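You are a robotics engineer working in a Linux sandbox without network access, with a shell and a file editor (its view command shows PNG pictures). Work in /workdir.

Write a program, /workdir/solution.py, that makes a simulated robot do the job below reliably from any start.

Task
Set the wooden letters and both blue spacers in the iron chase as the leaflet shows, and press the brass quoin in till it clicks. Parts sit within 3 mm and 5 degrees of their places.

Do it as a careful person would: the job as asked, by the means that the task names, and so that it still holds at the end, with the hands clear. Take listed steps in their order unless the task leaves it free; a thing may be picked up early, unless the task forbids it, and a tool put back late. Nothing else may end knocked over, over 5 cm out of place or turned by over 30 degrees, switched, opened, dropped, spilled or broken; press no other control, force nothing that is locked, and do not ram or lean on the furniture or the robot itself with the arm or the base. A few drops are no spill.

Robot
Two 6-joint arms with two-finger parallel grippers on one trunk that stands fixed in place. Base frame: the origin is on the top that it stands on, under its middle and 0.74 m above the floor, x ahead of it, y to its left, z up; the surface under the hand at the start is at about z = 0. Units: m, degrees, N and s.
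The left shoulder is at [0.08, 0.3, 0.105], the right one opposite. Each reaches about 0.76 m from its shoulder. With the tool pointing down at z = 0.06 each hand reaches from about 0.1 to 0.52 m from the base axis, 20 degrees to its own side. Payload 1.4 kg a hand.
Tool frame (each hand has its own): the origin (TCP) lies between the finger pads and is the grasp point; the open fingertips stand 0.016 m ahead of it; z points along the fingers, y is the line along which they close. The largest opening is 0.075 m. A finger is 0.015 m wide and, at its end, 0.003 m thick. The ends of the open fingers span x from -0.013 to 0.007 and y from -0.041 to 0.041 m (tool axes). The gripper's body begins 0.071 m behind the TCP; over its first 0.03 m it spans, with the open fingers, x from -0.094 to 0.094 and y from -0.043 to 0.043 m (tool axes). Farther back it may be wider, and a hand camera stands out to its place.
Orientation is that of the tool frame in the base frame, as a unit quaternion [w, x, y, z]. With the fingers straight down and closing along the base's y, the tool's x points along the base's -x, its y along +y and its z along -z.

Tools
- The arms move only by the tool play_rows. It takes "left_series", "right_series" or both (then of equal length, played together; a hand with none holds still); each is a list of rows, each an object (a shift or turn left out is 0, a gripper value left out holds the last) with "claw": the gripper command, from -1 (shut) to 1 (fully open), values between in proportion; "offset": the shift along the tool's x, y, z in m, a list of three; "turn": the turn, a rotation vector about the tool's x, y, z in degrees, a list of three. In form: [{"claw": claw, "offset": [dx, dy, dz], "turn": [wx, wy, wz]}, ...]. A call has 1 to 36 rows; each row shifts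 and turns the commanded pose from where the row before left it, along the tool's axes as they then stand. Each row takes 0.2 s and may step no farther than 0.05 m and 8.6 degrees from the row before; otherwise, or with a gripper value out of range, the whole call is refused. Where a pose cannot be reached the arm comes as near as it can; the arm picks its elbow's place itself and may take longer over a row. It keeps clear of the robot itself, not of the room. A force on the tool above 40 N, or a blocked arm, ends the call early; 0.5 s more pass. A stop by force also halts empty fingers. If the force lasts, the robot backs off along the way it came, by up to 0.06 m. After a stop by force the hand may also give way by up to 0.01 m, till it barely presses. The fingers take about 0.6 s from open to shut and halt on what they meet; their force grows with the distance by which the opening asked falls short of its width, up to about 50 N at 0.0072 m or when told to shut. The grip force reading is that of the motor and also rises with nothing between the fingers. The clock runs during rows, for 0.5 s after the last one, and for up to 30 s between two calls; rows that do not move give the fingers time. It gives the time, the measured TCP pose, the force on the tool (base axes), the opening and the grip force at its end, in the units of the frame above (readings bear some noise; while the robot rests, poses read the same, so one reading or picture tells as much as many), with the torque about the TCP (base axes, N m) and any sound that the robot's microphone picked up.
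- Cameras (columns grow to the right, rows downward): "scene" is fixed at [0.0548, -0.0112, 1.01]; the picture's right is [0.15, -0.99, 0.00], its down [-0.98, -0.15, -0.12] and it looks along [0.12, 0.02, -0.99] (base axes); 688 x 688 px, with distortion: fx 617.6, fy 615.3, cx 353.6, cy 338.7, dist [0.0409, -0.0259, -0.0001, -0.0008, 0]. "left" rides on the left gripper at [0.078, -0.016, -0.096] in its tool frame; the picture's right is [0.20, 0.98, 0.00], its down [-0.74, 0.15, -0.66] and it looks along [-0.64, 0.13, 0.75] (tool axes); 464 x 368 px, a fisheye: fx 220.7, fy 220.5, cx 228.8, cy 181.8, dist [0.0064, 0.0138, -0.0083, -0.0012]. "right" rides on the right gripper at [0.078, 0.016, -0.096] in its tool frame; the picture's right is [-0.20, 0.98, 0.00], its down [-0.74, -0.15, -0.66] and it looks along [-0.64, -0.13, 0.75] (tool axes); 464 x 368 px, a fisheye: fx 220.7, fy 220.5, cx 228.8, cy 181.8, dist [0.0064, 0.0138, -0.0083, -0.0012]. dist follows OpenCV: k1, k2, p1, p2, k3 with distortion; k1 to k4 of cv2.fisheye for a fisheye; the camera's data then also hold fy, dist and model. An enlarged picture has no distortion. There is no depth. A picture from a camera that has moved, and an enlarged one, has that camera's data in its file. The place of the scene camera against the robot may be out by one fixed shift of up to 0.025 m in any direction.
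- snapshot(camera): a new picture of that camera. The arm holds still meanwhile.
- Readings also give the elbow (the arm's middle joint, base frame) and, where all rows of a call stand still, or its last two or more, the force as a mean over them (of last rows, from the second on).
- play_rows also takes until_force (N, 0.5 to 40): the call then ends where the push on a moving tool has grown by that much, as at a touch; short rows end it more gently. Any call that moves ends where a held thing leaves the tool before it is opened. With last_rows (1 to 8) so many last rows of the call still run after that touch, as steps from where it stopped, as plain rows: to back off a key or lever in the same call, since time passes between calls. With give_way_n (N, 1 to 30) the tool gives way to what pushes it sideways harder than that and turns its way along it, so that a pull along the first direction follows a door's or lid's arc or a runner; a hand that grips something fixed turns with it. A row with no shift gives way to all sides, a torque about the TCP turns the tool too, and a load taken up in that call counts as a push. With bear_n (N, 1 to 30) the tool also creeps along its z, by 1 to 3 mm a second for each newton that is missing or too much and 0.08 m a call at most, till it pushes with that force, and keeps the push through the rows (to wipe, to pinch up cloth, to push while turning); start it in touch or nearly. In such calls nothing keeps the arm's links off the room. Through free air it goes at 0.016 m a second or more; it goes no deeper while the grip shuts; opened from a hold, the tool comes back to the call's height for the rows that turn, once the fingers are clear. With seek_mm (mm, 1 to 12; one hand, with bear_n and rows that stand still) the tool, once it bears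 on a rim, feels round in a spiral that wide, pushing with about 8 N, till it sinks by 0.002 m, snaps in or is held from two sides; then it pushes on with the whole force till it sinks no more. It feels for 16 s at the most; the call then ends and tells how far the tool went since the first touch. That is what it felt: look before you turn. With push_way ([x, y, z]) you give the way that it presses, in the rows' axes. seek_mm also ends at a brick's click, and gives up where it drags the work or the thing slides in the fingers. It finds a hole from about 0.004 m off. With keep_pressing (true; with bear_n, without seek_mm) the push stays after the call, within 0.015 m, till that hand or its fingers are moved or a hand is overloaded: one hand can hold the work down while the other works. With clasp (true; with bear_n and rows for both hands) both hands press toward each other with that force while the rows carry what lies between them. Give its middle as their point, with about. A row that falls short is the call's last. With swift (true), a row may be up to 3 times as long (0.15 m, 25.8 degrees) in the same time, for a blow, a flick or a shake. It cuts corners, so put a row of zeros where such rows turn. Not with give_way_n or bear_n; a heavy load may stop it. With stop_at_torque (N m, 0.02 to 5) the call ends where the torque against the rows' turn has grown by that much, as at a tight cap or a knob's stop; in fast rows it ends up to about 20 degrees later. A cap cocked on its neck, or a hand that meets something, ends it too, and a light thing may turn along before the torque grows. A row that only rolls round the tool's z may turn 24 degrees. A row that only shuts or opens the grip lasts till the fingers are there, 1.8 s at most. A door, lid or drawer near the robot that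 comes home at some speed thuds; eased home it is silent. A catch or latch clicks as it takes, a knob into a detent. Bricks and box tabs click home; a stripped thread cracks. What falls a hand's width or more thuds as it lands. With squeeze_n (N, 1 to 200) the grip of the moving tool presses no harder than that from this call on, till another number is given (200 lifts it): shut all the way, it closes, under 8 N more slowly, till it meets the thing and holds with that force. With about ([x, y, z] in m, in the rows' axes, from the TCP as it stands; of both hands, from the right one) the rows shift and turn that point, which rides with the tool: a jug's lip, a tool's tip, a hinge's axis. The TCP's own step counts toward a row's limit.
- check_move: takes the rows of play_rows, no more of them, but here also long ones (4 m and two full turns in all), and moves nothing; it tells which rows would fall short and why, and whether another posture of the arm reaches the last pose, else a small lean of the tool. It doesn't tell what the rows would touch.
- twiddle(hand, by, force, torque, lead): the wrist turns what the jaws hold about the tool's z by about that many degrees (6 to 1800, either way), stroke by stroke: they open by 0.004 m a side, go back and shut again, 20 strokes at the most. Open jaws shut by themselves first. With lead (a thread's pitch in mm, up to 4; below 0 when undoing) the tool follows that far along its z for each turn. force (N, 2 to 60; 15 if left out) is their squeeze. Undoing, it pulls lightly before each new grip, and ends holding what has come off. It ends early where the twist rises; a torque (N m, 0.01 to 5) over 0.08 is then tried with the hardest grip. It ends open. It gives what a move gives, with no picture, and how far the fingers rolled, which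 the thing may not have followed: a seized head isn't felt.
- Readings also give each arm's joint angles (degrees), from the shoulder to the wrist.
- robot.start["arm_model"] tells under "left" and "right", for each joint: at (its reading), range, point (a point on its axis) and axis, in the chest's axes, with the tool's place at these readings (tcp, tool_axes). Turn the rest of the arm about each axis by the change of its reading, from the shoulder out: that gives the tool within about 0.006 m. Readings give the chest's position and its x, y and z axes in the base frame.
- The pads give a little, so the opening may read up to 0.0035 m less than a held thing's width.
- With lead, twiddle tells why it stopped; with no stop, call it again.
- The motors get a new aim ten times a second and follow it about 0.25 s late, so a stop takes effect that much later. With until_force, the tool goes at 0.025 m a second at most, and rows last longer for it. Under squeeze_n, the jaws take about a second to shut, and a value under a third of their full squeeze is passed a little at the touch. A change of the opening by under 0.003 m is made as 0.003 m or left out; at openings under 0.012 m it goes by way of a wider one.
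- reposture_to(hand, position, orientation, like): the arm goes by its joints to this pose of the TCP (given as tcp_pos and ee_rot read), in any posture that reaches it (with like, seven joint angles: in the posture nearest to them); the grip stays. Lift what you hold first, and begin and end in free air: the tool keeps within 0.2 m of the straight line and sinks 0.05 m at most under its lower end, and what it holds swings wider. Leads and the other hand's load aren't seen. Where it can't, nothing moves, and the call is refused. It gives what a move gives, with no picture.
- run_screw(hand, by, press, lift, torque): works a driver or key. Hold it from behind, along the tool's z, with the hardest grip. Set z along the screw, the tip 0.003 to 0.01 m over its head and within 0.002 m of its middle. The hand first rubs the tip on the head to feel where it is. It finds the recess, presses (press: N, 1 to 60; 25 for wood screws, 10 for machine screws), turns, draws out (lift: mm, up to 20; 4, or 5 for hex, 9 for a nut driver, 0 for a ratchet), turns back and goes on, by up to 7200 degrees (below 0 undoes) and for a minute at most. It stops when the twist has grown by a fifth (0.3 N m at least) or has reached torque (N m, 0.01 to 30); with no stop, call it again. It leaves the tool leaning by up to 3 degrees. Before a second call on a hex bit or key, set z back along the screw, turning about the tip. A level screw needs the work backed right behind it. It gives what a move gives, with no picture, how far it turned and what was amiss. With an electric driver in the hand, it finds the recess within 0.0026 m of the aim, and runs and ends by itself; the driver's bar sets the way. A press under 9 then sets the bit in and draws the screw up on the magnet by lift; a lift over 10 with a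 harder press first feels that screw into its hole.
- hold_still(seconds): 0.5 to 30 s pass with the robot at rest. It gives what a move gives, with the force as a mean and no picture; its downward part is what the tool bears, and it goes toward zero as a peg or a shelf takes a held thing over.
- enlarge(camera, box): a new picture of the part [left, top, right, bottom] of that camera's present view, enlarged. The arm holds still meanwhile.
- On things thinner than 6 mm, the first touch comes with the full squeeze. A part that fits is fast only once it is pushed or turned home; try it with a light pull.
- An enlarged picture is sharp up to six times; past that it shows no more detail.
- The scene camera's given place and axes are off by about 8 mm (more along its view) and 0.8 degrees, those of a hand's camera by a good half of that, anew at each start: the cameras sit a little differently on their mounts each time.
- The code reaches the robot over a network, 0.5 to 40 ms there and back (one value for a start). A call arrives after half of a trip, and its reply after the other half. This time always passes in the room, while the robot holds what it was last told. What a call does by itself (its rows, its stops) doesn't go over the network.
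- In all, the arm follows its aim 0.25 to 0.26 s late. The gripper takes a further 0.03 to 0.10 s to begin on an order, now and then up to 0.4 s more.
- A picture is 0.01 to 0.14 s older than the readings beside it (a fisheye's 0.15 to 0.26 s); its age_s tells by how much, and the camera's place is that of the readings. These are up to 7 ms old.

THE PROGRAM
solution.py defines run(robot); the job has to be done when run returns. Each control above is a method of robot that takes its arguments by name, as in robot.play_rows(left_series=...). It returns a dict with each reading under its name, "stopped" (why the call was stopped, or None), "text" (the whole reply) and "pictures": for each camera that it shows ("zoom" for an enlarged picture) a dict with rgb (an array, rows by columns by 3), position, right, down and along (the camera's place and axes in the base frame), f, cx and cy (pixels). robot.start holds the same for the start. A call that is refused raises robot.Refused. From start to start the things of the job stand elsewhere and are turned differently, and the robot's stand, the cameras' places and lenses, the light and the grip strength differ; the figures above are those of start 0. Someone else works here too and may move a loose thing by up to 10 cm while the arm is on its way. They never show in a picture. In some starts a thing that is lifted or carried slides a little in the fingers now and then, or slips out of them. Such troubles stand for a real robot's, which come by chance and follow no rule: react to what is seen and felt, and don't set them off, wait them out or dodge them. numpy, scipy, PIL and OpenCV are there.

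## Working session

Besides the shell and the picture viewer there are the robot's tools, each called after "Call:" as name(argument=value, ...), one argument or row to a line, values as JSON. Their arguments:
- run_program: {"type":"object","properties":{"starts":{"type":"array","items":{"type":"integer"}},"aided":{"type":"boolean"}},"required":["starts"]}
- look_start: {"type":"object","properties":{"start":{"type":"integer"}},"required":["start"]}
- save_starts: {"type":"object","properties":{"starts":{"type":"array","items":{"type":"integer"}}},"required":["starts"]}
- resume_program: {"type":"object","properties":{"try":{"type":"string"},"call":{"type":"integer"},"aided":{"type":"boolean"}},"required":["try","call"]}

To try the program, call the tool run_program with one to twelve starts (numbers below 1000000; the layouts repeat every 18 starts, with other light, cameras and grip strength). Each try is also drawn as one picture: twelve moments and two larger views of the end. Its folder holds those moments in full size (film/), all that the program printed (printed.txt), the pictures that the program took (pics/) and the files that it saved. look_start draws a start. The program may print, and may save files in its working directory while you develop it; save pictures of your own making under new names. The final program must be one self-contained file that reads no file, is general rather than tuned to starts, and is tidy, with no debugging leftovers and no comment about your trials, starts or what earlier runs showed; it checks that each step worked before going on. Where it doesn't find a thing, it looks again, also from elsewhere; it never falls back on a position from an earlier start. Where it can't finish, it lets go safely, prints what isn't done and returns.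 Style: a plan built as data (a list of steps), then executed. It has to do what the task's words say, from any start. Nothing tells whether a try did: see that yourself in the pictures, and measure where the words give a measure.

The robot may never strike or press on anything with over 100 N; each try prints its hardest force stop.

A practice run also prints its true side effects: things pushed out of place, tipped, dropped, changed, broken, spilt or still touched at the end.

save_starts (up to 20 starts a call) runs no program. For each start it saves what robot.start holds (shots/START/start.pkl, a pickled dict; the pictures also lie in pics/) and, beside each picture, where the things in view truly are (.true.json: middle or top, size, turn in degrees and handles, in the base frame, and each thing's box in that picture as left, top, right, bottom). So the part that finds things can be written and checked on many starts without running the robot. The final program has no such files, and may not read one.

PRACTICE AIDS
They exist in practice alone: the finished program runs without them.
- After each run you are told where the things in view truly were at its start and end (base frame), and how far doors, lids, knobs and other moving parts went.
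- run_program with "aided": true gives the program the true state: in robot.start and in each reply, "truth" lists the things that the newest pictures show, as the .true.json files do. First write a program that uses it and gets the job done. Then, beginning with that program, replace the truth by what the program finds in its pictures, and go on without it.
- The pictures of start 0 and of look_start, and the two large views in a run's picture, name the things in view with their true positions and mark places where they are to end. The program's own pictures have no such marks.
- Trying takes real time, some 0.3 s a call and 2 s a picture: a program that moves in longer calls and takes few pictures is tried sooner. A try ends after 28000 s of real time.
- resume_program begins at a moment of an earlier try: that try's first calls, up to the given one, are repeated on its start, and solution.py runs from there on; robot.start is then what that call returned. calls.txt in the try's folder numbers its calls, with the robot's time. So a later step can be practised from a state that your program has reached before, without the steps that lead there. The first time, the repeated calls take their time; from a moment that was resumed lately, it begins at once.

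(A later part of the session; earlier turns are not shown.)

```bash
cd /workdir && cat src/d_arm.py src/e_bench.py
```

```text
# ------------------------------------------------------------------ the arms

class Trouble(Exception):
    """A step did not go as planned, so the bench has to be looked over again."""


JOINTS = [0, 1, 3, 4, 5, 6]                                         # the third reading is no joint
FRICTION = np.array([0.42, 1.12, 0.92, 0.55, 0.6, 0.62]) * DEG      # a motor trails its aim by this
BACKLASH = np.array([0.23, 0.08, 0.02, 0.06, 0.08, 0.07]) * DEG     # and its link trails it by this
PASSING = np.array([0.15, 0.1, 0.1, 0.25, 0.2, 0.15]) * DEG         # errors that change with posture
SCATTER = np.array([0.1, 0.2, 0.25, 0.2, 0.12, 0.12]) * DEG         # how far off a joint comes to rest
WEIGHTS = np.array([1, 1, 1, 0.04, 0.04, 0.04])                     # weighs turns against shifts
READY = np.array([0, 5, 92, 72, 90, 0]) * DEG
PARKED = READY - [70 * DEG, 0, 0, 0, 0, 0]
WIDEST = 0.075


class Arm:
    """One arm. Its errors against the map are learnt from what its camera sees:
    the base's shift and turn, the tool's shift, and lasting and passing joint offsets."""

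    def __init__(self, robot, side):
        start = robot.start
        model = start["arm_model"][side]
        chest = pose(start["chest position"], np.transpose(start["chest axes"]))
        self.robot, self.side = robot, side
        self.zero = np.radians(model["at"])[JOINTS]
        self.range = np.radians(model["range"])[JOINTS].T
        self.points = apply(chest, model["point"])[JOINTS]
        self.axes = np.array(model["axis"])[JOINTS] @ chest[:3, :3].T
        self.axes /= norm(self.axes, axis=1, keepdims=True)
        self.home = chest @ pose(model["tcp"], Rotation.from_matrix(np.transpose(model["tool_axes"])).as_matrix())
        self.plate = box((-0.036, -0.1, 0), (0.036, 0.1, 0.02)).moved(flat(*self.points[0, :2], 0)).solids
        self.forget()
        self.trail = np.array([FRICTION, FRICTION])     # going backwards and forwards
        self.links = self.zero
        self.note(start)
        self.mount = inv(self.read) @ View(start["pictures"][side]).given
        self.calibrated = False
        self.aim = None         # the joints last commanded; None where the robot has set its own aim
        self.held = None        # the part in the fingers, with its pose in the tool frame

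    def forget(self):
        self.errors = np.zeros(21)
        self.cov = spread([12 * MM] * 2, 3 * MM, [0.7 * DEG] * 3, [1.2 * MM] * 3,
                          [0.4 * DEG] * 3, [2.1 * DEG] * 3, PASSING)
        self.trust = 0          # rises with each look that fits the map, and falls with each that does not

    def note(self, reply):
        """Takes in the readings of a reply."""
        w, x, y, z = reply[self.side + "_ee_rot"]
        self.read = pose(reply[self.side + "_tcp_pos"], Rotation.from_quat([x, y, z, w]).as_matrix())
        self.opening = reply[self.side + "_width"]
        self.motors = np.radians(reply[self.side + "_joint angles"])[JOINTS]
        links = np.clip(self.links, self.motors - BACKLASH, self.motors + BACKLASH)
        kept = 0.92 * np.exp(-norm(links - self.links))
        fading = np.r_[np.ones(15), np.full(6, kept)]
        self.links, self.errors = links, self.errors * fading
        self.cov = self.cov * np.outer(fading, fading) + spread(np.zeros(15), PASSING) * (1 - kept ** 2)
        return reply

    def chain(self, q):
        """The tool's pose as the robot reckons it, and its change with each joint."""
        T, lines = np.eye(4), []
        for point, axis, angle in zip(self.points, self.axes, q - self.zero):
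            lines.append((T[:3, :3] @ point + T[:3, 3], T[:3, :3] @ axis))
            R = cv2.Rodrigues(axis * angle)[0]
            T = T @ pose(point - R @ point, R)
        T = T @ self.home
        points, axes = np.transpose(lines, (1, 0, 2))
        return T, np.vstack([np.cross(axes, T[:3, 3] - points).T, axes.T])

    def tool_at(self, q, errors=None):
        e = self.errors if errors is None else errors
        return nudge(e[:6]) @ self.chain(q + e[9:15] + e[15:])[0] @ pose(e[6:9])

    @property
    def tool(self):
        return self.tool_at(self.links)

    @property
    def camera(self):
        return self.tool @ self.mount

    @property
    def parked(self):
        return np.abs(self.links - PARKED).max() < 5 * DEG

    @property
    def limits(self):
        """Both the aim and the true angle of a joint have to stay in its range."""
        (low, high), offsets = self.range, self.errors[9:15]
        return (low + np.maximum(FRICTION + 0.6 * DEG, 1.8 * DEG - offsets),
                high - np.maximum(FRICTION + 0.6 * DEG, 1.8 * DEG + offsets))

    @property
    def outline(self):
        """Points on the hand and on what it holds, in the tool frame."""
        return np.vstack([gripper_points(self.opening)] + ([self.held.corners] if self.held else []))

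    def solve(self, goal):
        """Joints that put the tool at the goal; at a joint's limit the tool leans instead.
        Also tells whether the goal is met."""
        e, (low, high) = self.errors, self.limits
        goal = inv(nudge(e[:6])) @ goal @ pose(-e[6:9])
        q, offsets = READY.copy(), e[9:15] + e[15:]
        reach = goal[:3, 3] - self.points[0]
        q[0] = np.sign(self.axes[0, 2]) * np.arctan2(reach[1], reach[0])
        T, J = self.chain(q)
        q[5] = gap(T, goal)[3:] @ J[3:, 5]
        for _ in range(25):
            q = np.clip(q, low, high)
            T, J = self.chain(q + offsets)
            miss, free = gap(T, goal) * WEIGHTS, np.ones(6, bool)
            for _ in range(2):
                A = J * WEIGHTS[:, None] * free
                step = np.linalg.solve(A.T @ A + 1e-6 * np.eye(6), A.T @ miss)
                free &= np.where(step > 0, q < high, q > low)
            if np.abs(step).max() < 1e-4:
                break
            q = q + step * min(1, 0.5 / np.abs(step).max())
        return np.clip(q, low, high), norm(miss) < 0.2 * MM

    def take_aim(self):
        """Lifts the hand into free air and sets the robot's aim to where it stands, so that it is known again."""
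        if self.read[2, 3] < 0.07:
            self.play([{"offset": (self.read[2, :3] * 0.01).tolist()}] * 4 + [{}] * 2)
        T, motors = self.chain(self.motors)[0], self.motors
        x, y, z, w = Rotation.from_matrix(T[:3, :3]).as_quat().tolist()
        self.note(self.robot.reposture_to(hand=self.side, position=T[:3, 3].tolist(), orientation=[w, x, y, z],
                                          like=np.degrees(np.insert(motors, 2, 0)).tolist()))
        self.aim = motors

    def play(self, rows):
        """Plays rows. The aim is unknown afterwards unless they all ran as given."""
        aim, self.aim = self.aim, None
        for first in range(0, len(rows), 36):
            reply = self.note(self.robot.play_rows(**{self.side + "_series": rows[first:first + 36]}))
            if reply["stopped"] or "out of reach" in reply["text"]:
                raise Trouble(f"the {self.side} arm stopped: {reply['stopped'] or 'out of reach'}")
        self.aim = aim
        return reply

    def follow(self, aims):
        """Plays one row for each of these aims of the joints, and waits for the arm."""
        path = [self.chain(q)[0] for q in [self.aim, *aims]]
        steps = [inv(a) @ b for a, b in zip(path, path[1:])]
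        self.aim = aims[-1]
        return self.play([{"offset": T[:3, 3].tolist(), "turn": np.degrees(rotvec(T)).tolist()} for T in steps]
                         + [{}] * 3)

    def push(self, shift):
        """Moves the aim on, to press harder on what the hand touches."""
        way = np.linalg.solve(self.chain(self.aim)[1], np.r_[shift, 0, 0, 0])
        return self.follow([self.aim + way / 2, self.aim + way])

    def glide(self, q, pace=0.04, touching=False):
        """Moves straight in joint space. Friction and backlash are taken up first, and joints
        that stay are eased. In free air, each move shows anew how far the motors trail."""
        if self.aim is None:
            self.take_aim()
        way, before = q - self.links, self.motors
        sign = np.sign(way).astype(int)
        which = (sign > 0).astype(int), np.arange(6)
        load = np.r_[1, max(norm(self.chain(q)[0][:2, 3] - self.points[0, :2]) / 0.28, 0.8), 1, 1, 1, 1]
        first = np.where(sign, self.links + sign * (self.trail[which] * load + BACKLASH), before)
        easing = np.linspace(self.aim, first, 2 + int(np.abs(first - self.aim).sum() / (8 * DEG)))[1:]
        tenths = [self.chain(first + way * t)[0] for t in np.linspace(0, 1, 11)]
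        steps = np.array([gap(a, b) for a, b in zip(tenths, tenths[1:])])
        count = 10 * max(norm(steps[:, :3], axis=1).max() / pace, norm(steps[:, 3:], axis=1).max() / (8 * DEG))
        speed = np.ones(1) if count < 0.4 else np.r_[1 / 3, 2 / 3, np.ones(max(int(count) - 1, 0)), 2 / 3, 1 / 3]
        reply = self.follow([*easing, *first + np.outer(np.cumsum(speed) / speed.sum(), way)])
        if not touching:
            seen = np.clip(sign * (self.aim - self.motors) / load, 0.2 * FRICTION, 2 * FRICTION) - self.trail[which]
            slid = sign * (self.motors - before) > 0.15 * DEG
            self.trail[which] += np.where(slid, 0.5 * seen, np.maximum(seen, 0))
        return reply

    def go(self, goal, pace=0.04, touching=False):
        """A joint that starts to move scatters, so one with little to do rests if others can make up for it."""
        way = self.solve(goal)[0] - self.links
        J = self.chain(self.links + way)[1] * WEIGHTS[:, None]
        options = []
        for moving in product((False, True), repeat=6):
            if (moving | (np.abs(way) < 1.5 * DEG)).all():
                rest = J @ (way * np.logical_not(moving))
                more = np.linalg.lstsq(J * moving, rest)[0]
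                options.append((norm(np.r_[rest - J @ more, norm(J, axis=0) * SCATTER * moving]), (way + more) * moving))
        way = min(options, key=lambda option: option[0])[1]
        return self.glide(self.links + way, pace, touching)

    def open(self, width):
        self.play([{"claw": float(np.clip(2 * width / WIDEST - 1, -1, 1))}, {}])

    def calibrate(self):
        """Finds how the camera sits on the hand from the outline of the fingers."""
        view = View(self.robot.enlarge(camera=self.side, box=[132, 90, 332, 290])["pictures"]["zoom"])
        given, fingers = self.mount, Shape(gripper_shape(self.opening).edges, HOUSING.solids)

        def sights_at(x):
            seen = Shot(view, given @ nudge(x)).shows(fingers)
            return [Sight(view, fingers.edges[seen], lambda x: inv(given @ nudge(x)))]

        result = fit(sights_at, spread([5 * MM] * 3, [0.6 * DEG] * 3))
        if result.match > 0.7:
            self.mount, self.calibrated = given @ nudge(result.x), True

    def shot(self, view, camera):
        """A picture from the hand, in which the fingers and what they hold hide things."""
        own = gripper_shape(self.opening) + (self.held.shape if self.held else NOTHING)
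        return Shot(view, camera, [solid_moved(solid, camera @ inv(self.mount), 1.5 * MM) for solid in own.solids])

    def look(self, things):
        """Takes a picture, and learns from the known things in it where the hand truly is."""
        view, camera = View(self.robot.snapshot(camera=self.side)["pictures"][self.side]), self.camera
        near = sum((t.shape for t in things if norm(t.pose[:3, 3] - camera[:3, 3]) < 0.4), NOTHING)
        moves = [inv(camera) @ self.tool_at(self.links, self.errors + d) @ self.mount for d in np.eye(21) * 1e-4]
        H = np.transpose([np.r_[T[:3, 3], rotvec(T)] for T in moves]) / 1e-4
        prior = H @ self.cov @ H.T

        def sights_at(x):
            seen = self.shot(view, camera @ nudge(x)).shows(near)
            return [Sight(view, near.edges[seen], lambda x: inv(camera @ nudge(x)))]

        result = fit(sights_at, prior)
        if result.match > 0.4:
            gain = self.cov @ H.T @ np.linalg.inv(prior)
            self.errors = self.errors + gain @ result.x
            self.cov = self.cov - gain @ (prior - result.cov) @ gain.T
        self.trust = min(self.trust + 1, 4) if result.match > 0.5 else max(self.trust - 1, 0)
        return self.shot(view, self.camera)


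# ------------------------------------------------------------------ the map of the bench

CELL = 2 * MM
GRID = np.mgrid[-0.02:0.68:CELL, -0.54:0.54:CELL].transpose(1, 2, 0)
CLUTTER_HEIGHT = 0.038
ON_TABLE = np.array([2 * MM, 2 * MM, 0, 0, 0, 4 * DEG])                 # the doubt about a part's pose
FALLEN = np.array([3 * MM, 3 * MM, 7 * MM, 12 * DEG, 12 * DEG, 5 * DEG])


def disc(diameter):
    cells = int(diameter / CELL) | 1
    return cv2.getStructuringElement(cv2.MORPH_ELLIPSE, (cells, cells))


def grown(mask, by):
    return cv2.dilate(mask.astype(np.uint8), disc(2 * by)) > 0


def distance_to(mask):
    return cv2.distanceTransform(np.uint8(~mask), cv2.DIST_L2, 5) * CELL


def look_up(chart, points):
    cells = np.clip(np.round((points[:, :2] - GRID[0, 0]) / CELL), 0, np.subtract(chart.shape, 1))
    return chart[tuple(cells.astype(int).T)]


class TopView:
    """A picture drawn anew as seen from straight above, with what is not bare table in it."""

    def __init__(self, shot):
        self.shot, view = shot, shot.view
        points = apply(inv(shot.camera), np.c_[GRID.reshape(-1, 2), np.full(GRID[..., 0].size, BODY / 2)])
        uv = view.project(points).reshape(GRID.shape)
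        self.seen = view.covers(points).reshape(GRID.shape[:2])
        middle = self.seen & (np.abs(GRID - (0.25, 0)) < (0.2, 0.25)).all(2)
        cues, light = sample(view.cues, uv), sample(view.rgb, uv).max(2) + np.float32(1)
        self.cues, self.bright = cues - np.median(cues[middle], 0), light / np.median(light[middle])
        warmth = self.seen * self.cues[..., WARM]
        self.warm, self.blue = (warmth > 0.14) | self.seen & (self.cues[..., RED] > 0.12), warmth < -0.6
        self.lines = self.seen * cv2.morphologyEx(self.bright, cv2.MORPH_BLACKHAT, disc(10 * MM))
        self.cluttered = (self.lines > 0.15) | self.warm | (warmth < -0.11) | self.seen & (self.bright < 0.62)

    def outline(self, corners):
        """The cells that a convex thing covers."""
        eye, mask = self.shot.camera[:3, 3], np.zeros(self.seen.shape, np.uint8)
        points = eye + (corners - eye) * (BODY / 2 - eye[2]) / (corners - eye)[:, 2:]
        cells = np.round((points[:, :2] - GRID[0, 0]) / CELL)[:, ::-1].astype(np.int32)
        return cv2.fillConvexPoly(mask, cv2.convexHull(cells), 1) > 0

    def covered(self, parts, margin):
        return grown(sum((self.outline(part.corners) for part in parts), np.zeros(self.seen.shape)) > 0, margin)

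    def patches(self, skipped):
        """Patches in the colours of the parts, nearest first, each with the kinds it may be."""
        found = []
        for mask, kinds in (self.blue, ["spacer"]), (self.warm, ["quoin", *GLYPHS]):
            mask = cv2.morphologyEx(np.uint8(mask & ~skipped), cv2.MORPH_CLOSE, disc(10 * MM))
            count, labels = cv2.connectedComponents(cv2.morphologyEx(mask, cv2.MORPH_OPEN, disc(6 * MM)))
            found += [(GRID[labels == i], kinds) for i in range(1, count)]
        found = [(cells, kinds) for cells, kinds in found if 140e-6 < len(cells) * CELL ** 2 < 5000e-6]
        return sorted(found, key=lambda patch: patch[0][:, 0].mean())

    def chases(self):
        """Patches that are long and dark with light table round them, fitted as the chase, best first."""
        dark = np.float32(np.clip(2.5 * (0.95 - self.bright), 0, 1) * self.seen)
        offsets = np.mgrid[-0.15:0.151:CELL, -0.15:0.151:CELL].transpose(1, 2, 0)
        yaws, scores, found = np.arange(-180, 0, 5) * DEG, [], []
        for yaw in yaws:
            beyond = (np.abs(offsets @ flat(0, 0, yaw)[:2, :2]) - CHASE_HALF).max(2)
            inside, ring = beyond < 0, (beyond > 2 * MM) & (beyond < 20 * MM)
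            scores.append(cv2.filter2D(dark, -1, inside / inside.sum() - ring / ring.sum()).ravel())
        score, yaw, cells = np.max(scores, 0), yaws[np.argmax(scores, 0)], GRID.reshape(-1, 2)
        for _ in range(8):
            best = score.argmax()
            guess = Part("chase", flat(*cells[best], yaw[best]))
            found.append(fit_part(guess, [6 * MM, 6 * MM, 0, 0, 0, 3 * DEG], self.shot))
            score[norm(cells - cells[best], axis=1) < 0.08] = -1
        return sorted(found, key=lambda chase: -chase.match)


def identify(shot, cells, ways):
    """Fits parts that lie in these ways to a patch of table."""
    radius = np.clip(np.ptp(cells, axis=0).max() / 2 - 16 * MM, 4.5 * MM, 30 * MM)
    return [fit_part(sweep(shot, way.set_on(*cells.mean(0)), radius), ON_TABLE, shot) for way in ways]


def rating(part):
    return part.match + part.paint + 0.1 * part.upright


class Bench:
    """What stands where. The map's frame is the base frame as the scene camera sees it."""

    def __init__(self, robot):
        self.robot = robot
        self.lift = 0.0         # how much higher the scene camera is than it says
        self.chase = None
        self.row = []           # the parts that have been set in the chase
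        self.loose = []
        self.odd = []           # guesses at patches that need a closer look, each with its picture
        self.doubted = []       # places where a hand did not see the part that it came for
        self.foreign = np.ones(GRID.shape[:2], bool)    # cells of other things in the parts' colours
        self.top = self.to_clutter = self.to_leaflet = None

    @property
    def surveyed(self):
        return self.to_leaflet is not None

    @property
    def parts(self):
        return self.row + self.loose

    @property
    def things(self):
        return [self.chase, *self.parts]

    def lacks(self, kind):
        return sum(part.kind == kind for part in self.parts) < ROW.count(kind)

    # the chase

    def along(self, T):
        """Where along the chase a pose lies."""
        return (inv(self.chase.pose) @ T)[0, 3]

    def row_end(self):
        return self.along(self.row[-1].pose) + WIDTHS[self.row[-1].kind] / 2 if self.row else -WELL_HALF[0]

    def seats(self, kind, x):
        """The poses that a part may have in the chase at x."""
        return [self.chase.pose @ flat(x, 0, turn, FLOOR) for turn in ([0] if kind in ONE_WAY else [0, np.pi])]

    def on_chase(self, part):
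        return (np.abs(apply(inv(self.chase.pose), part.corners)[:, :2]) < CHASE_HALF).all(1).any()

    # pictures from above

    def overview(self):
        view = View(self.robot.snapshot(camera="scene")["pictures"]["scene"])
        self.top = TopView(Shot(view, raised(view.given, self.lift)))

    def zoom(self, points):
        """An enlarged scene picture round the points."""
        uv, size = self.top.shot.pixels(points), self.top.shot.view.size
        half = int(max(np.ptp(uv, axis=0).max() / 2 + 8, size.min() / 12 + 1))
        u, v = np.clip((uv.min(0) + uv.max(0)) / 2, half, size - half).astype(int).tolist()
        reply = self.robot.enlarge(camera="scene", box=[u - half, v - half, u + half, v + half])
        view = View(reply["pictures"]["zoom"])
        return Shot(view, raised(view.given, self.lift))

    def find_chase(self):
        """Its known size also tells how high the scene camera is. Its front rail bears a label."""
        self.overview()
        for guess in self.top.chases()[:3]:
            shot = self.zoom(apply(guess.pose, np.c_[rectangle(0.15, 0.04), np.zeros(4)]))
            chase = fit_part(guess, [4 * MM, 4 * MM, 15 * MM, 0, 0, 2 * DEG], shot)
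            if chase.match > 0.55:
                break
        else:
            raise Trouble("the chase was not found")
        label = np.mgrid[-0.015:0.015:0.5 * MM, 0.022:0.027:0.5 * MM, RIM:1].reshape(3, -1).T
        back, front = (sample(shot.view.cues, shot.pixels(apply(chase.pose, label * (1, side, 1))))[:, LIGHT].std()
                       for side in (1, -1))
        self.lift -= chase.pose[2, 3]
        self.chase = Part("chase", flat(*chase.pose[:2, 3], yaw_of(chase.pose) + np.pi * (back > 2 * front)))
        self.top = None

    def survey(self):
        """Looks the table over. Parts round which nothing has changed are taken to be where they were."""
        before = self.top
        self.overview()
        top = self.top
        if before:
            changed = np.abs(cv2.GaussianBlur(top.cues - before.cues, (0, 0), 1)[..., RED:]).max(2) > 0.08
            self.loose = [part for part in self.loose if not (changed & top.outline(part.corners)).any()]
        self.check_row()
        self.scan(top, self.zoom)
        if not self.odd:
            self.take_in(top, self.zoom, ~self.foreign)
        if not self.surveyed:
            self.foreign = grown((top.warm | top.blue) & ~top.covered(self.parts, 10 * MM), 4 * MM)
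        self.map_clutter()

    def check_row(self):
        """Measures the row anew. It ends before the first part that is not in its place."""
        if self.row:
            shot = self.zoom(np.vstack([part.corners for part in self.row]))
            seen = [fit_part(part, ON_TABLE, shot.behind(t for t in (self.chase, *self.row) if t is not part))
                    for part in self.row]
            self.row = []
            self.loose += [part for part in seen if part.match > 0.4 and part.paint >= 0]
        self.extend_row()

    def extend_row(self):
        """Parts that stand in the chase, next after the row and the right way round, belong to it."""
        for part in sorted(self.loose, key=lambda part: self.along(part.pose)):
            x = self.along(part.pose)
            if [part.kind] == ROW[len(self.row):][:1] and x - WIDTHS[part.kind] / 2 < self.row_end() + 10 * MM:
                for seat in self.seats(part.kind, x):
                    if (np.abs(gap(seat, part.pose)) < [2 * MM, 2 * MM, 3 * MM, *[5 * DEG] * 3]).all():
                        self.loose.remove(part)
                        self.row.append(replace(part, pose=seat))

    # parts that are lacking

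    def patches(self, top, skipped):
        """The patches that may be lacking parts."""
        for cells, kinds in top.patches(skipped | top.covered(self.parts, 2 * MM)):
            if kinds := list(filter(self.lacks, kinds)):
                yield cells, kinds, np.c_[cells.mean(0) + rectangle(0.035, 0.035), np.zeros(4)]

    def take_in(self, top, closer, skipped, fallen=False):
        """Takes in the parts that stand on the open table. closer(points) gives a picture round the points.
        A spacer has no paint to show that it stands, so where parts may have fallen it is tried lying too."""
        found = []
        for cells, kinds, around in self.patches(top, skipped):
            ways = rests("spacer")[:3] if fallen and "spacer" in kinds else [rests(kind)[0] for kind in kinds]
            found += [part for part in identify(closer(around), cells, ways)
                      if part.paint >= 0 and not self.on_chase(part)
                      and all(norm(part.centre - place) > 10 * MM for place in self.doubted)]
            self.enter(found, 0.85)
        self.enter(found, 0.5)

    def enter(self, found, least):
        """Takes in the parts that match at least so well, best first, where no other one is."""
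        for part in sorted(found, key=rating, reverse=True):
            apart = all(norm(part.centre - other.centre) > 12 * MM for other in self.parts)
            if part.match > least and apart and self.lacks(part.kind):
                self.loose.append(part)

    def scan(self, top, closer):
        """Takes in what has newly turned up in a picture, and notes as odd what one picture can't settle."""
        skipped = self.foreign | (self.surveyed and self.to_leaflet == 0)
        self.take_in(top, closer, skipped, fallen=True)
        self.odd = []
        for cells, kinds, around in self.patches(top, skipped):
            shot = closer(around).behind(self.things)
            self.odd.append((shot, identify(shot, cells, [way for kind in kinds for way in rests(kind)[:3]])))

    def examine(self, guesses, shots):
        """Fits guesses, each every way round, to pictures from several sides, and takes in the best."""
        found = []
        for guess, turn in product(guesses, np.eye(4, 3, -1) * np.pi):
            if guess.kind != "spacer" or not turn.any():
                part = guess.turned(turn).set_on(*guess.centre[:2], FLOOR * self.on_chase(guess))
                found.append(fit_part(part, FALLEN, *shots))
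        self.enter([max(found, key=rating)], 0.3)
        self.extend_row()

    # what is in the way

    def map_clutter(self):
        """Notes how far each cell is from things that are no part of the job, and from the leaflets."""
        top = self.top
        rest = ~top.covered(self.parts, 10 * MM) & ~grown(top.outline(self.chase.shape.edges.at), 12 * MM)
        self.to_clutter = distance_to(top.cluttered & rest)
        if not self.surveyed:
            ink = (top.lines > 0.08) & rest & (np.abs(GRID[..., 0] - self.chase.pose[0, 3] - 0.26) < 0.12)
            _, labels, boxes, _ = cv2.connectedComponentsWithStats(np.uint8(grown(ink, 6 * MM)))
            leaflets = np.zeros(rest.shape, np.uint8)
            for label in 1 + np.flatnonzero(boxes[1:, 2:4].max(1) * CELL > 0.11):
                cv2.fillConvexPoly(leaflets, cv2.convexHull(cv2.findNonZero(np.uint8(ink & (labels == label)))), 1)
            self.to_leaflet = distance_to(np.cumsum(leaflets, 0) > 0)

    def leeway(self, points):
        """How far the points stay from clutter, and from the leaflets, which lean back by 30 degrees."""
        clutter = np.maximum(look_up(self.to_clutter, points) - 2 * MM, points[:, 2] - CLUTTER_HEIGHT)
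        leaflet = look_up(self.to_leaflet, points - np.outer(points[:, 2], (0.58, 0, 0)))
        return clutter.min(), leaflet.min()
```

```bash
cd /workdir && cat src/f_plan.py
```

```text
# ------------------------------------------------------------------ choosing grips

DOWN = pose(turn=np.diag([-1.0, 1.0, -1.0]))
DEPTH = 8.5 * MM                                    # how far the fingers reach down a part's sides
PAD = np.array([-3 * MM, 0, TIP - DEPTH])           # this point of the fingers meets the middle of a part's top
TIP_CORNERS = np.array([[x, 0, TIP] for x in FINGER_CUTS[0, :2]])
WRIST = np.array([-0.044, 0, -0.165])               # in the tool frame
POST, SHOULDER = 0.045, 0.06                        # radii of the camera's post and of each arm's base
YAWS = np.arange(0, 360, 30) * DEG
ROLL_COST = 16                                      # of each quarter turn that a part is from upright
LEANING, ROLLING = (0, 12, -12, 24, -24), (38, -52) # degrees; the gripper's housing limits the lean to its side


def distance(points, solids):
    return min(((points @ solid[:, :3].T - solid[:, 3]).max(1).min() for solid in solids), default=1.0)


def short_of(value, wanted):
    """A cost that is 0 where there is as much as wanted, and 1 where there is nothing."""
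    return max(1 - value / wanted, 0) ** 2


def rolls_left(rest):
    return round(1 - rest.pose[2, 2])


@dataclass
class Grip:
    tool: np.ndarray        # the tool's pose in the part's frame
    axis: int               # of the part, along which the fingers close
    width: float
    opening: float
    cost: float

    def suits(self, rest):
        """Whether the hand stays over the table while the part lies so."""
        tool = rest.pose @ self.tool
        return tool[2, 2] < -0.6 and apply(tool, gripper_points(self.opening))[:, 2].min() > 2 * MM


def grips(rest, leans):
    """Grips from above on a part that lies so, plainest first.
    Those that lean far aim the very tips at its middle, and may go deeper too."""
    found, middle = [], rest.corners.mean(0)
    top = rest.centre[2] + np.abs(rest.pose[2, :3]) @ rest.size / 2
    axes = np.flatnonzero(np.abs(rest.pose[2, :3]) < 0.5)
    point, depths = (TIP_CORNERS.mean(0), (0, -3, 4)) if leans == ROLLING else (PAD, (0, -3))
    for axis, sign, lean, shift, deeper, spare in product(axes, (1, -1), leans, (0, 4, -4), depths, (6, 3)):
        across = sign * rest.pose[:3, axis]
        tool = flat(*middle[:2], np.arctan2(-across[0], across[1])) @ pose((shift * MM, 0, 0)) @ DOWN
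        tool = tool @ pose(turn=(0, lean * DEG, 0)) @ pose(-point)
        tool = raised(tool, top - DEPTH - deeper * MM - apply(tool, TIP_CORNERS)[:, 2].min())
        width = np.ptp(rest.corners @ across)
        cost = (lean / 16) ** 2 + 0.2 * abs(shift) + 0.6 * max(-deeper, 0) + 0.2 * (6 - spare)
        found.append(Grip(inv(rest.pose) @ tool, axis, width, width + 2 * spare * MM, cost))
    return sorted(found, key=lambda grip: grip.cost)


def seating_grips(kind):
    """In the chase the fingers close across the rails; in the quoin's tight place they must not stand out."""
    return [grip for grip in grips(rests(kind)[0], LEANING) if grip.axis == 1][:4 if kind == "quoin" else None]


def ways_on(rest):
    """How a part may lie after its next move, with the grips for that: rolled towards upright, or as it does."""
    rolling = grips(rest, ROLLING) if rolls_left(rest) else []
    ways = [(after, [grip for grip in rolling if grip.suits(after)])
            for after in rests(rest.kind) if rolls_left(after) == rolls_left(rest) - 1]
    return [way for way in ways if way[1]] + [(rest, grips(rest, LEANING))]


@dataclass
class Move:
    """One arm takes a part with a grip and sets it down at the goal."""
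    cost: float
    arm: Arm = None
    part: Part = None
    grip: Grip = None
    goal: np.ndarray = None
    into_chase: bool = False


class Planner:
    def __init__(self, bench, arms):
        self.bench, self.arms = bench, arms
        self.failed = []        # (arm, tool pose) of what came to nothing

    # where a hand can be

    def clear_of_robot(self, arm, tool, points):
        """How far the hand's points stay from the robot's bases and post, and how far the arm does from the post."""
        to_robot, shoulder = inv(nudge(arm.errors[:6])), arm.points[0, :2]
        points, reach = apply(to_robot, points), apply(to_robot @ tool, WRIST)[:2] - shoulder
        rooms = [norm(points[:, :2], axis=1).min() - POST]
        for other in self.arms:
            rooms += [distance(points, other.plate), norm(points[:, :2] - other.points[0, :2], axis=1).min() - SHOULDER]
        nearest = shoulder + reach * np.clip(-shoulder @ reach / (reach @ reach), 0, 1)
        return min(rooms), norm(nearest) - POST - 0.01

    def strain(self, arm, tool, opening, part=None):
        """What it costs to have the hand there, for the part: infinite where it can't be, small with room."""
        points = apply(tool, gripper_points(opening))
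        low = points[points[:, 2] < 0.06]
        near = [t for t in self.bench.parts if t is not part and (norm(low - t.centre, axis=1) < 0.035).any()]
        solids = [solid_moved(solid, t.pose) for t in (self.bench.chase, *near) for solid in SHAPES[t.kind].solids]
        room = min(distance(points, solids), points[:, 2].min())
        (clutter, leaflet), (own, past_post) = self.bench.leeway(points), self.clear_of_robot(arm, tool, points)
        if min(room, leaflet, own, past_post) < 0.3 * MM:
            return np.inf
        q, reached = arm.solve(tool)
        if not reached:
            return np.inf
        reach = norm(tool[:2, 3] - arm.points[0, :2])
        tried = sum(a is arm and norm(gap(T, tool) * WEIGHTS) < 0.018 for a, T in self.failed)
        return (4 * short_of(room, 4 * MM) + 3 * short_of(clutter, 10 * MM) + 25 * short_of(clutter, 2 * MM)
                + 8 * short_of(leaflet, 0.025) + 8 * short_of(own, 0.035) + 8 * short_of(past_post, 0.045)
                + 2 * tried ** 2 + 3 * short_of(np.abs(q - arm.limits).min(), 6 * DEG)
                + 8 * short_of(reach - 0.12, 0.1) + 10 * short_of(q[2], 65 * DEG))

    def best_pose(self, tools, opening, part=None):
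        """The arm and the one of these tool poses that cost least, near poses first; None if all are barred."""
        costs = [(self.strain(arm, tool, opening, part) + 4 * norm(tool[:2, 3] - arm.points[0, :2]), arm, tool)
                 for arm, tool in product(self.arms, tools)]
        cost, arm, tool = min(costs, key=lambda option: option[0])
        return (arm, tool) if cost < np.inf else None

    def route(self, arm, q):
        """Joints to pass on the way to q. The arm folds in at either end as far as it must to stay clear."""
        outline = arm.outline

        def room(q):
            tool = arm.tool_at(q)
            points = apply(tool, outline)
            own, past_post = self.clear_of_robot(arm, tool, points)
            return np.array([self.bench.leeway(points)[1], own, past_post, points[:, 2].min() - 0.015])

        wanted, options = np.minimum(0.9 * np.minimum(room(arm.links), room(q)), 0.03), []
        for folds in product((0, 0.5, 1), repeat=2):
            stops = [end + fold * (READY - end) * [0, 1, 1, 1, 1, 0]
                     for end, fold in zip((arm.links, q), folds) if fold]
            path = [arm.links, *stops, q]
            least = np.min([room(q) for a, b in zip(path, path[1:]) for q in np.linspace(a, b, 14)], 0)
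            options.append((np.maximum(wanted - least, 0) @ (3, 1, 1, 1) + 1e-4 * sum(folds), stops))
            if not options[-1][0]:
                break
        return min(options, key=lambda option: option[0])[1]

    # where a part can go

    def spots(self, part, count=14):
        """Free places on the table, as (cost, x, y): roomy, near the part and well apart."""
        bench, top = self.bench, self.bench.top
        taken = top.covered([other for other in bench.loose if other is not part], 0) | ~top.seen
        taken |= top.outline(bench.chase.shape.edges.at)
        room = np.min([bench.to_clutter, bench.to_leaflet - 0.02, distance_to(taken)], 0)
        reach = np.max([norm(GRID - arm.points[0, :2], axis=2) for arm in self.arms], 0)
        cost = (3 * np.maximum(1 - room / 0.06, 0) + 2 * norm(GRID - part.centre[:2], axis=2)
                + 10 * np.maximum(reach - 0.42, 0))
        cost[(room < 0.03) | (GRID[..., 0] < 0.08) | (GRID[..., 0] > 0.42)] = np.inf
        spots = []
        while len(spots) < count and np.isfinite(cost.min()):
            xy = GRID.reshape(-1, 2)[cost.argmin()]
            spots.append((cost.min(), *xy))
            cost[norm(GRID - xy, axis=2) < 0.04] = np.inf
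        return spots

    def stopovers(self, part, rest, seats):
        """Poses on the table, as (cost, pose), from which the part, lying so, can go on:
        to one of the seats if it stands upright, and else a roll further."""
        ways = []
        for arm, grip in product(self.arms, ways_on(rest)[0][1][:4] if rolls_left(rest) else seating_grips(part.kind)[:2]):
            costs = [self.strain(arm, seat @ grip.tool, grip.opening, part) for seat in seats if rest.upright]
            ways.append((min(costs, default=0), arm, grip))
        found = []
        for (extra, x, y), yaw in product(self.spots(part), YAWS):
            T = flat(x, y, yaw) @ rest.pose
            cost = min((cost + self.strain(arm, T @ grip.tool, grip.opening, part)
                        for cost, arm, grip in ways if cost < np.inf), default=np.inf)
            if cost < np.inf:
                found.append((extra + 2 * cost + ROLL_COST * rolls_left(rest), T))
        return sorted(found, key=lambda goal: goal[0])

    def refuge(self, arm):
        """The tool pose in which an arm can best put down what it holds, as it hangs."""
        part, options = Part(arm.held.kind, arm.tool @ arm.held.pose), []
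        for (extra, x, y), yaw in product(self.spots(part), YAWS):
            tool = Part(part.kind, flat(0, 0, yaw) @ part.pose).set_on(x, y).pose @ inv(arm.held.pose)
            options.append((extra + self.strain(arm, tool, arm.opening + 12 * MM), tool))
        cost, tool = min(options, key=lambda option: option[0], default=(np.inf, None))
        if cost == np.inf:
            raise Trouble(f"there is no room to put the {part.kind} down")
        return tool

    # what to do next

    def best_move(self, part, grips, goals, best):
        """The cheapest move to one of the goals, given as (cost, pose) cheapest first, if it beats the best."""
        for grip, arm in product(grips, self.arms):
            if not goals or grip.cost + goals[0][0] >= best.cost:
                break
            cost = grip.cost + self.strain(arm, part.pose @ grip.tool, grip.opening, part)
            for extra, goal in goals:
                if cost + extra >= best.cost:
                    break
                total = cost + extra + self.strain(arm, goal @ grip.tool, grip.opening, part)
                if total < best.cost:
                    best = Move(total, arm, part, grip, goal)
        return best

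    def to_table(self, parts, seats, best):
        """The cheapest move of one of the parts to a stopover, if it beats the best."""
        for part in parts:
            rest = max(rests(part.kind), key=lambda rest: rest.pose[2, :3] @ part.pose[2, :3])
            for after, options in ways_on(rest):
                if ROLL_COST * rolls_left(after) < best.cost:
                    best = self.best_move(part, options, self.stopovers(part, after, seats), best)
        return best

    def next_move(self):
        """What lies on the chase goes first. The next part of the row goes straight in if an arm can do
        that well, and else to a stopover. If it can't be gripped, a neighbour makes room."""
        bench, kind = self.bench, ROW[len(self.bench.row)]
        x = bench.row_end() + WIDTHS[kind] / 2 + 5 * MM
        seats = [raised(seat, 3 * MM) for seat in bench.seats(kind, x)]
        parts = list(filter(bench.on_chase, bench.loose))
        if [part.kind for part in parts] not in ([], [kind]):
            seats = []
        parts = parts or [part for part in bench.loose if part.kind == kind]
        direct = Move(np.inf)
        for part in parts:
            direct = self.best_move(part, seating_grips(kind), [(0, seat) for seat in seats if part.upright], direct)
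        best = self.to_table(parts, seats, Move(direct.cost - 2))
        if direct.arm and not best.arm:
            return replace(direct, goal=raised(direct.goal, -3 * MM), into_chase=True)
        if not best.arm:
            near = [other for other, part in product(bench.loose, parts) if 0 < norm(other.centre - part.centre) < 0.06]
            best = self.to_table(near, [], best)
        if not best.arm:
            raise Trouble(f"no grip was found on the {parts[0].kind}")
        return best
```

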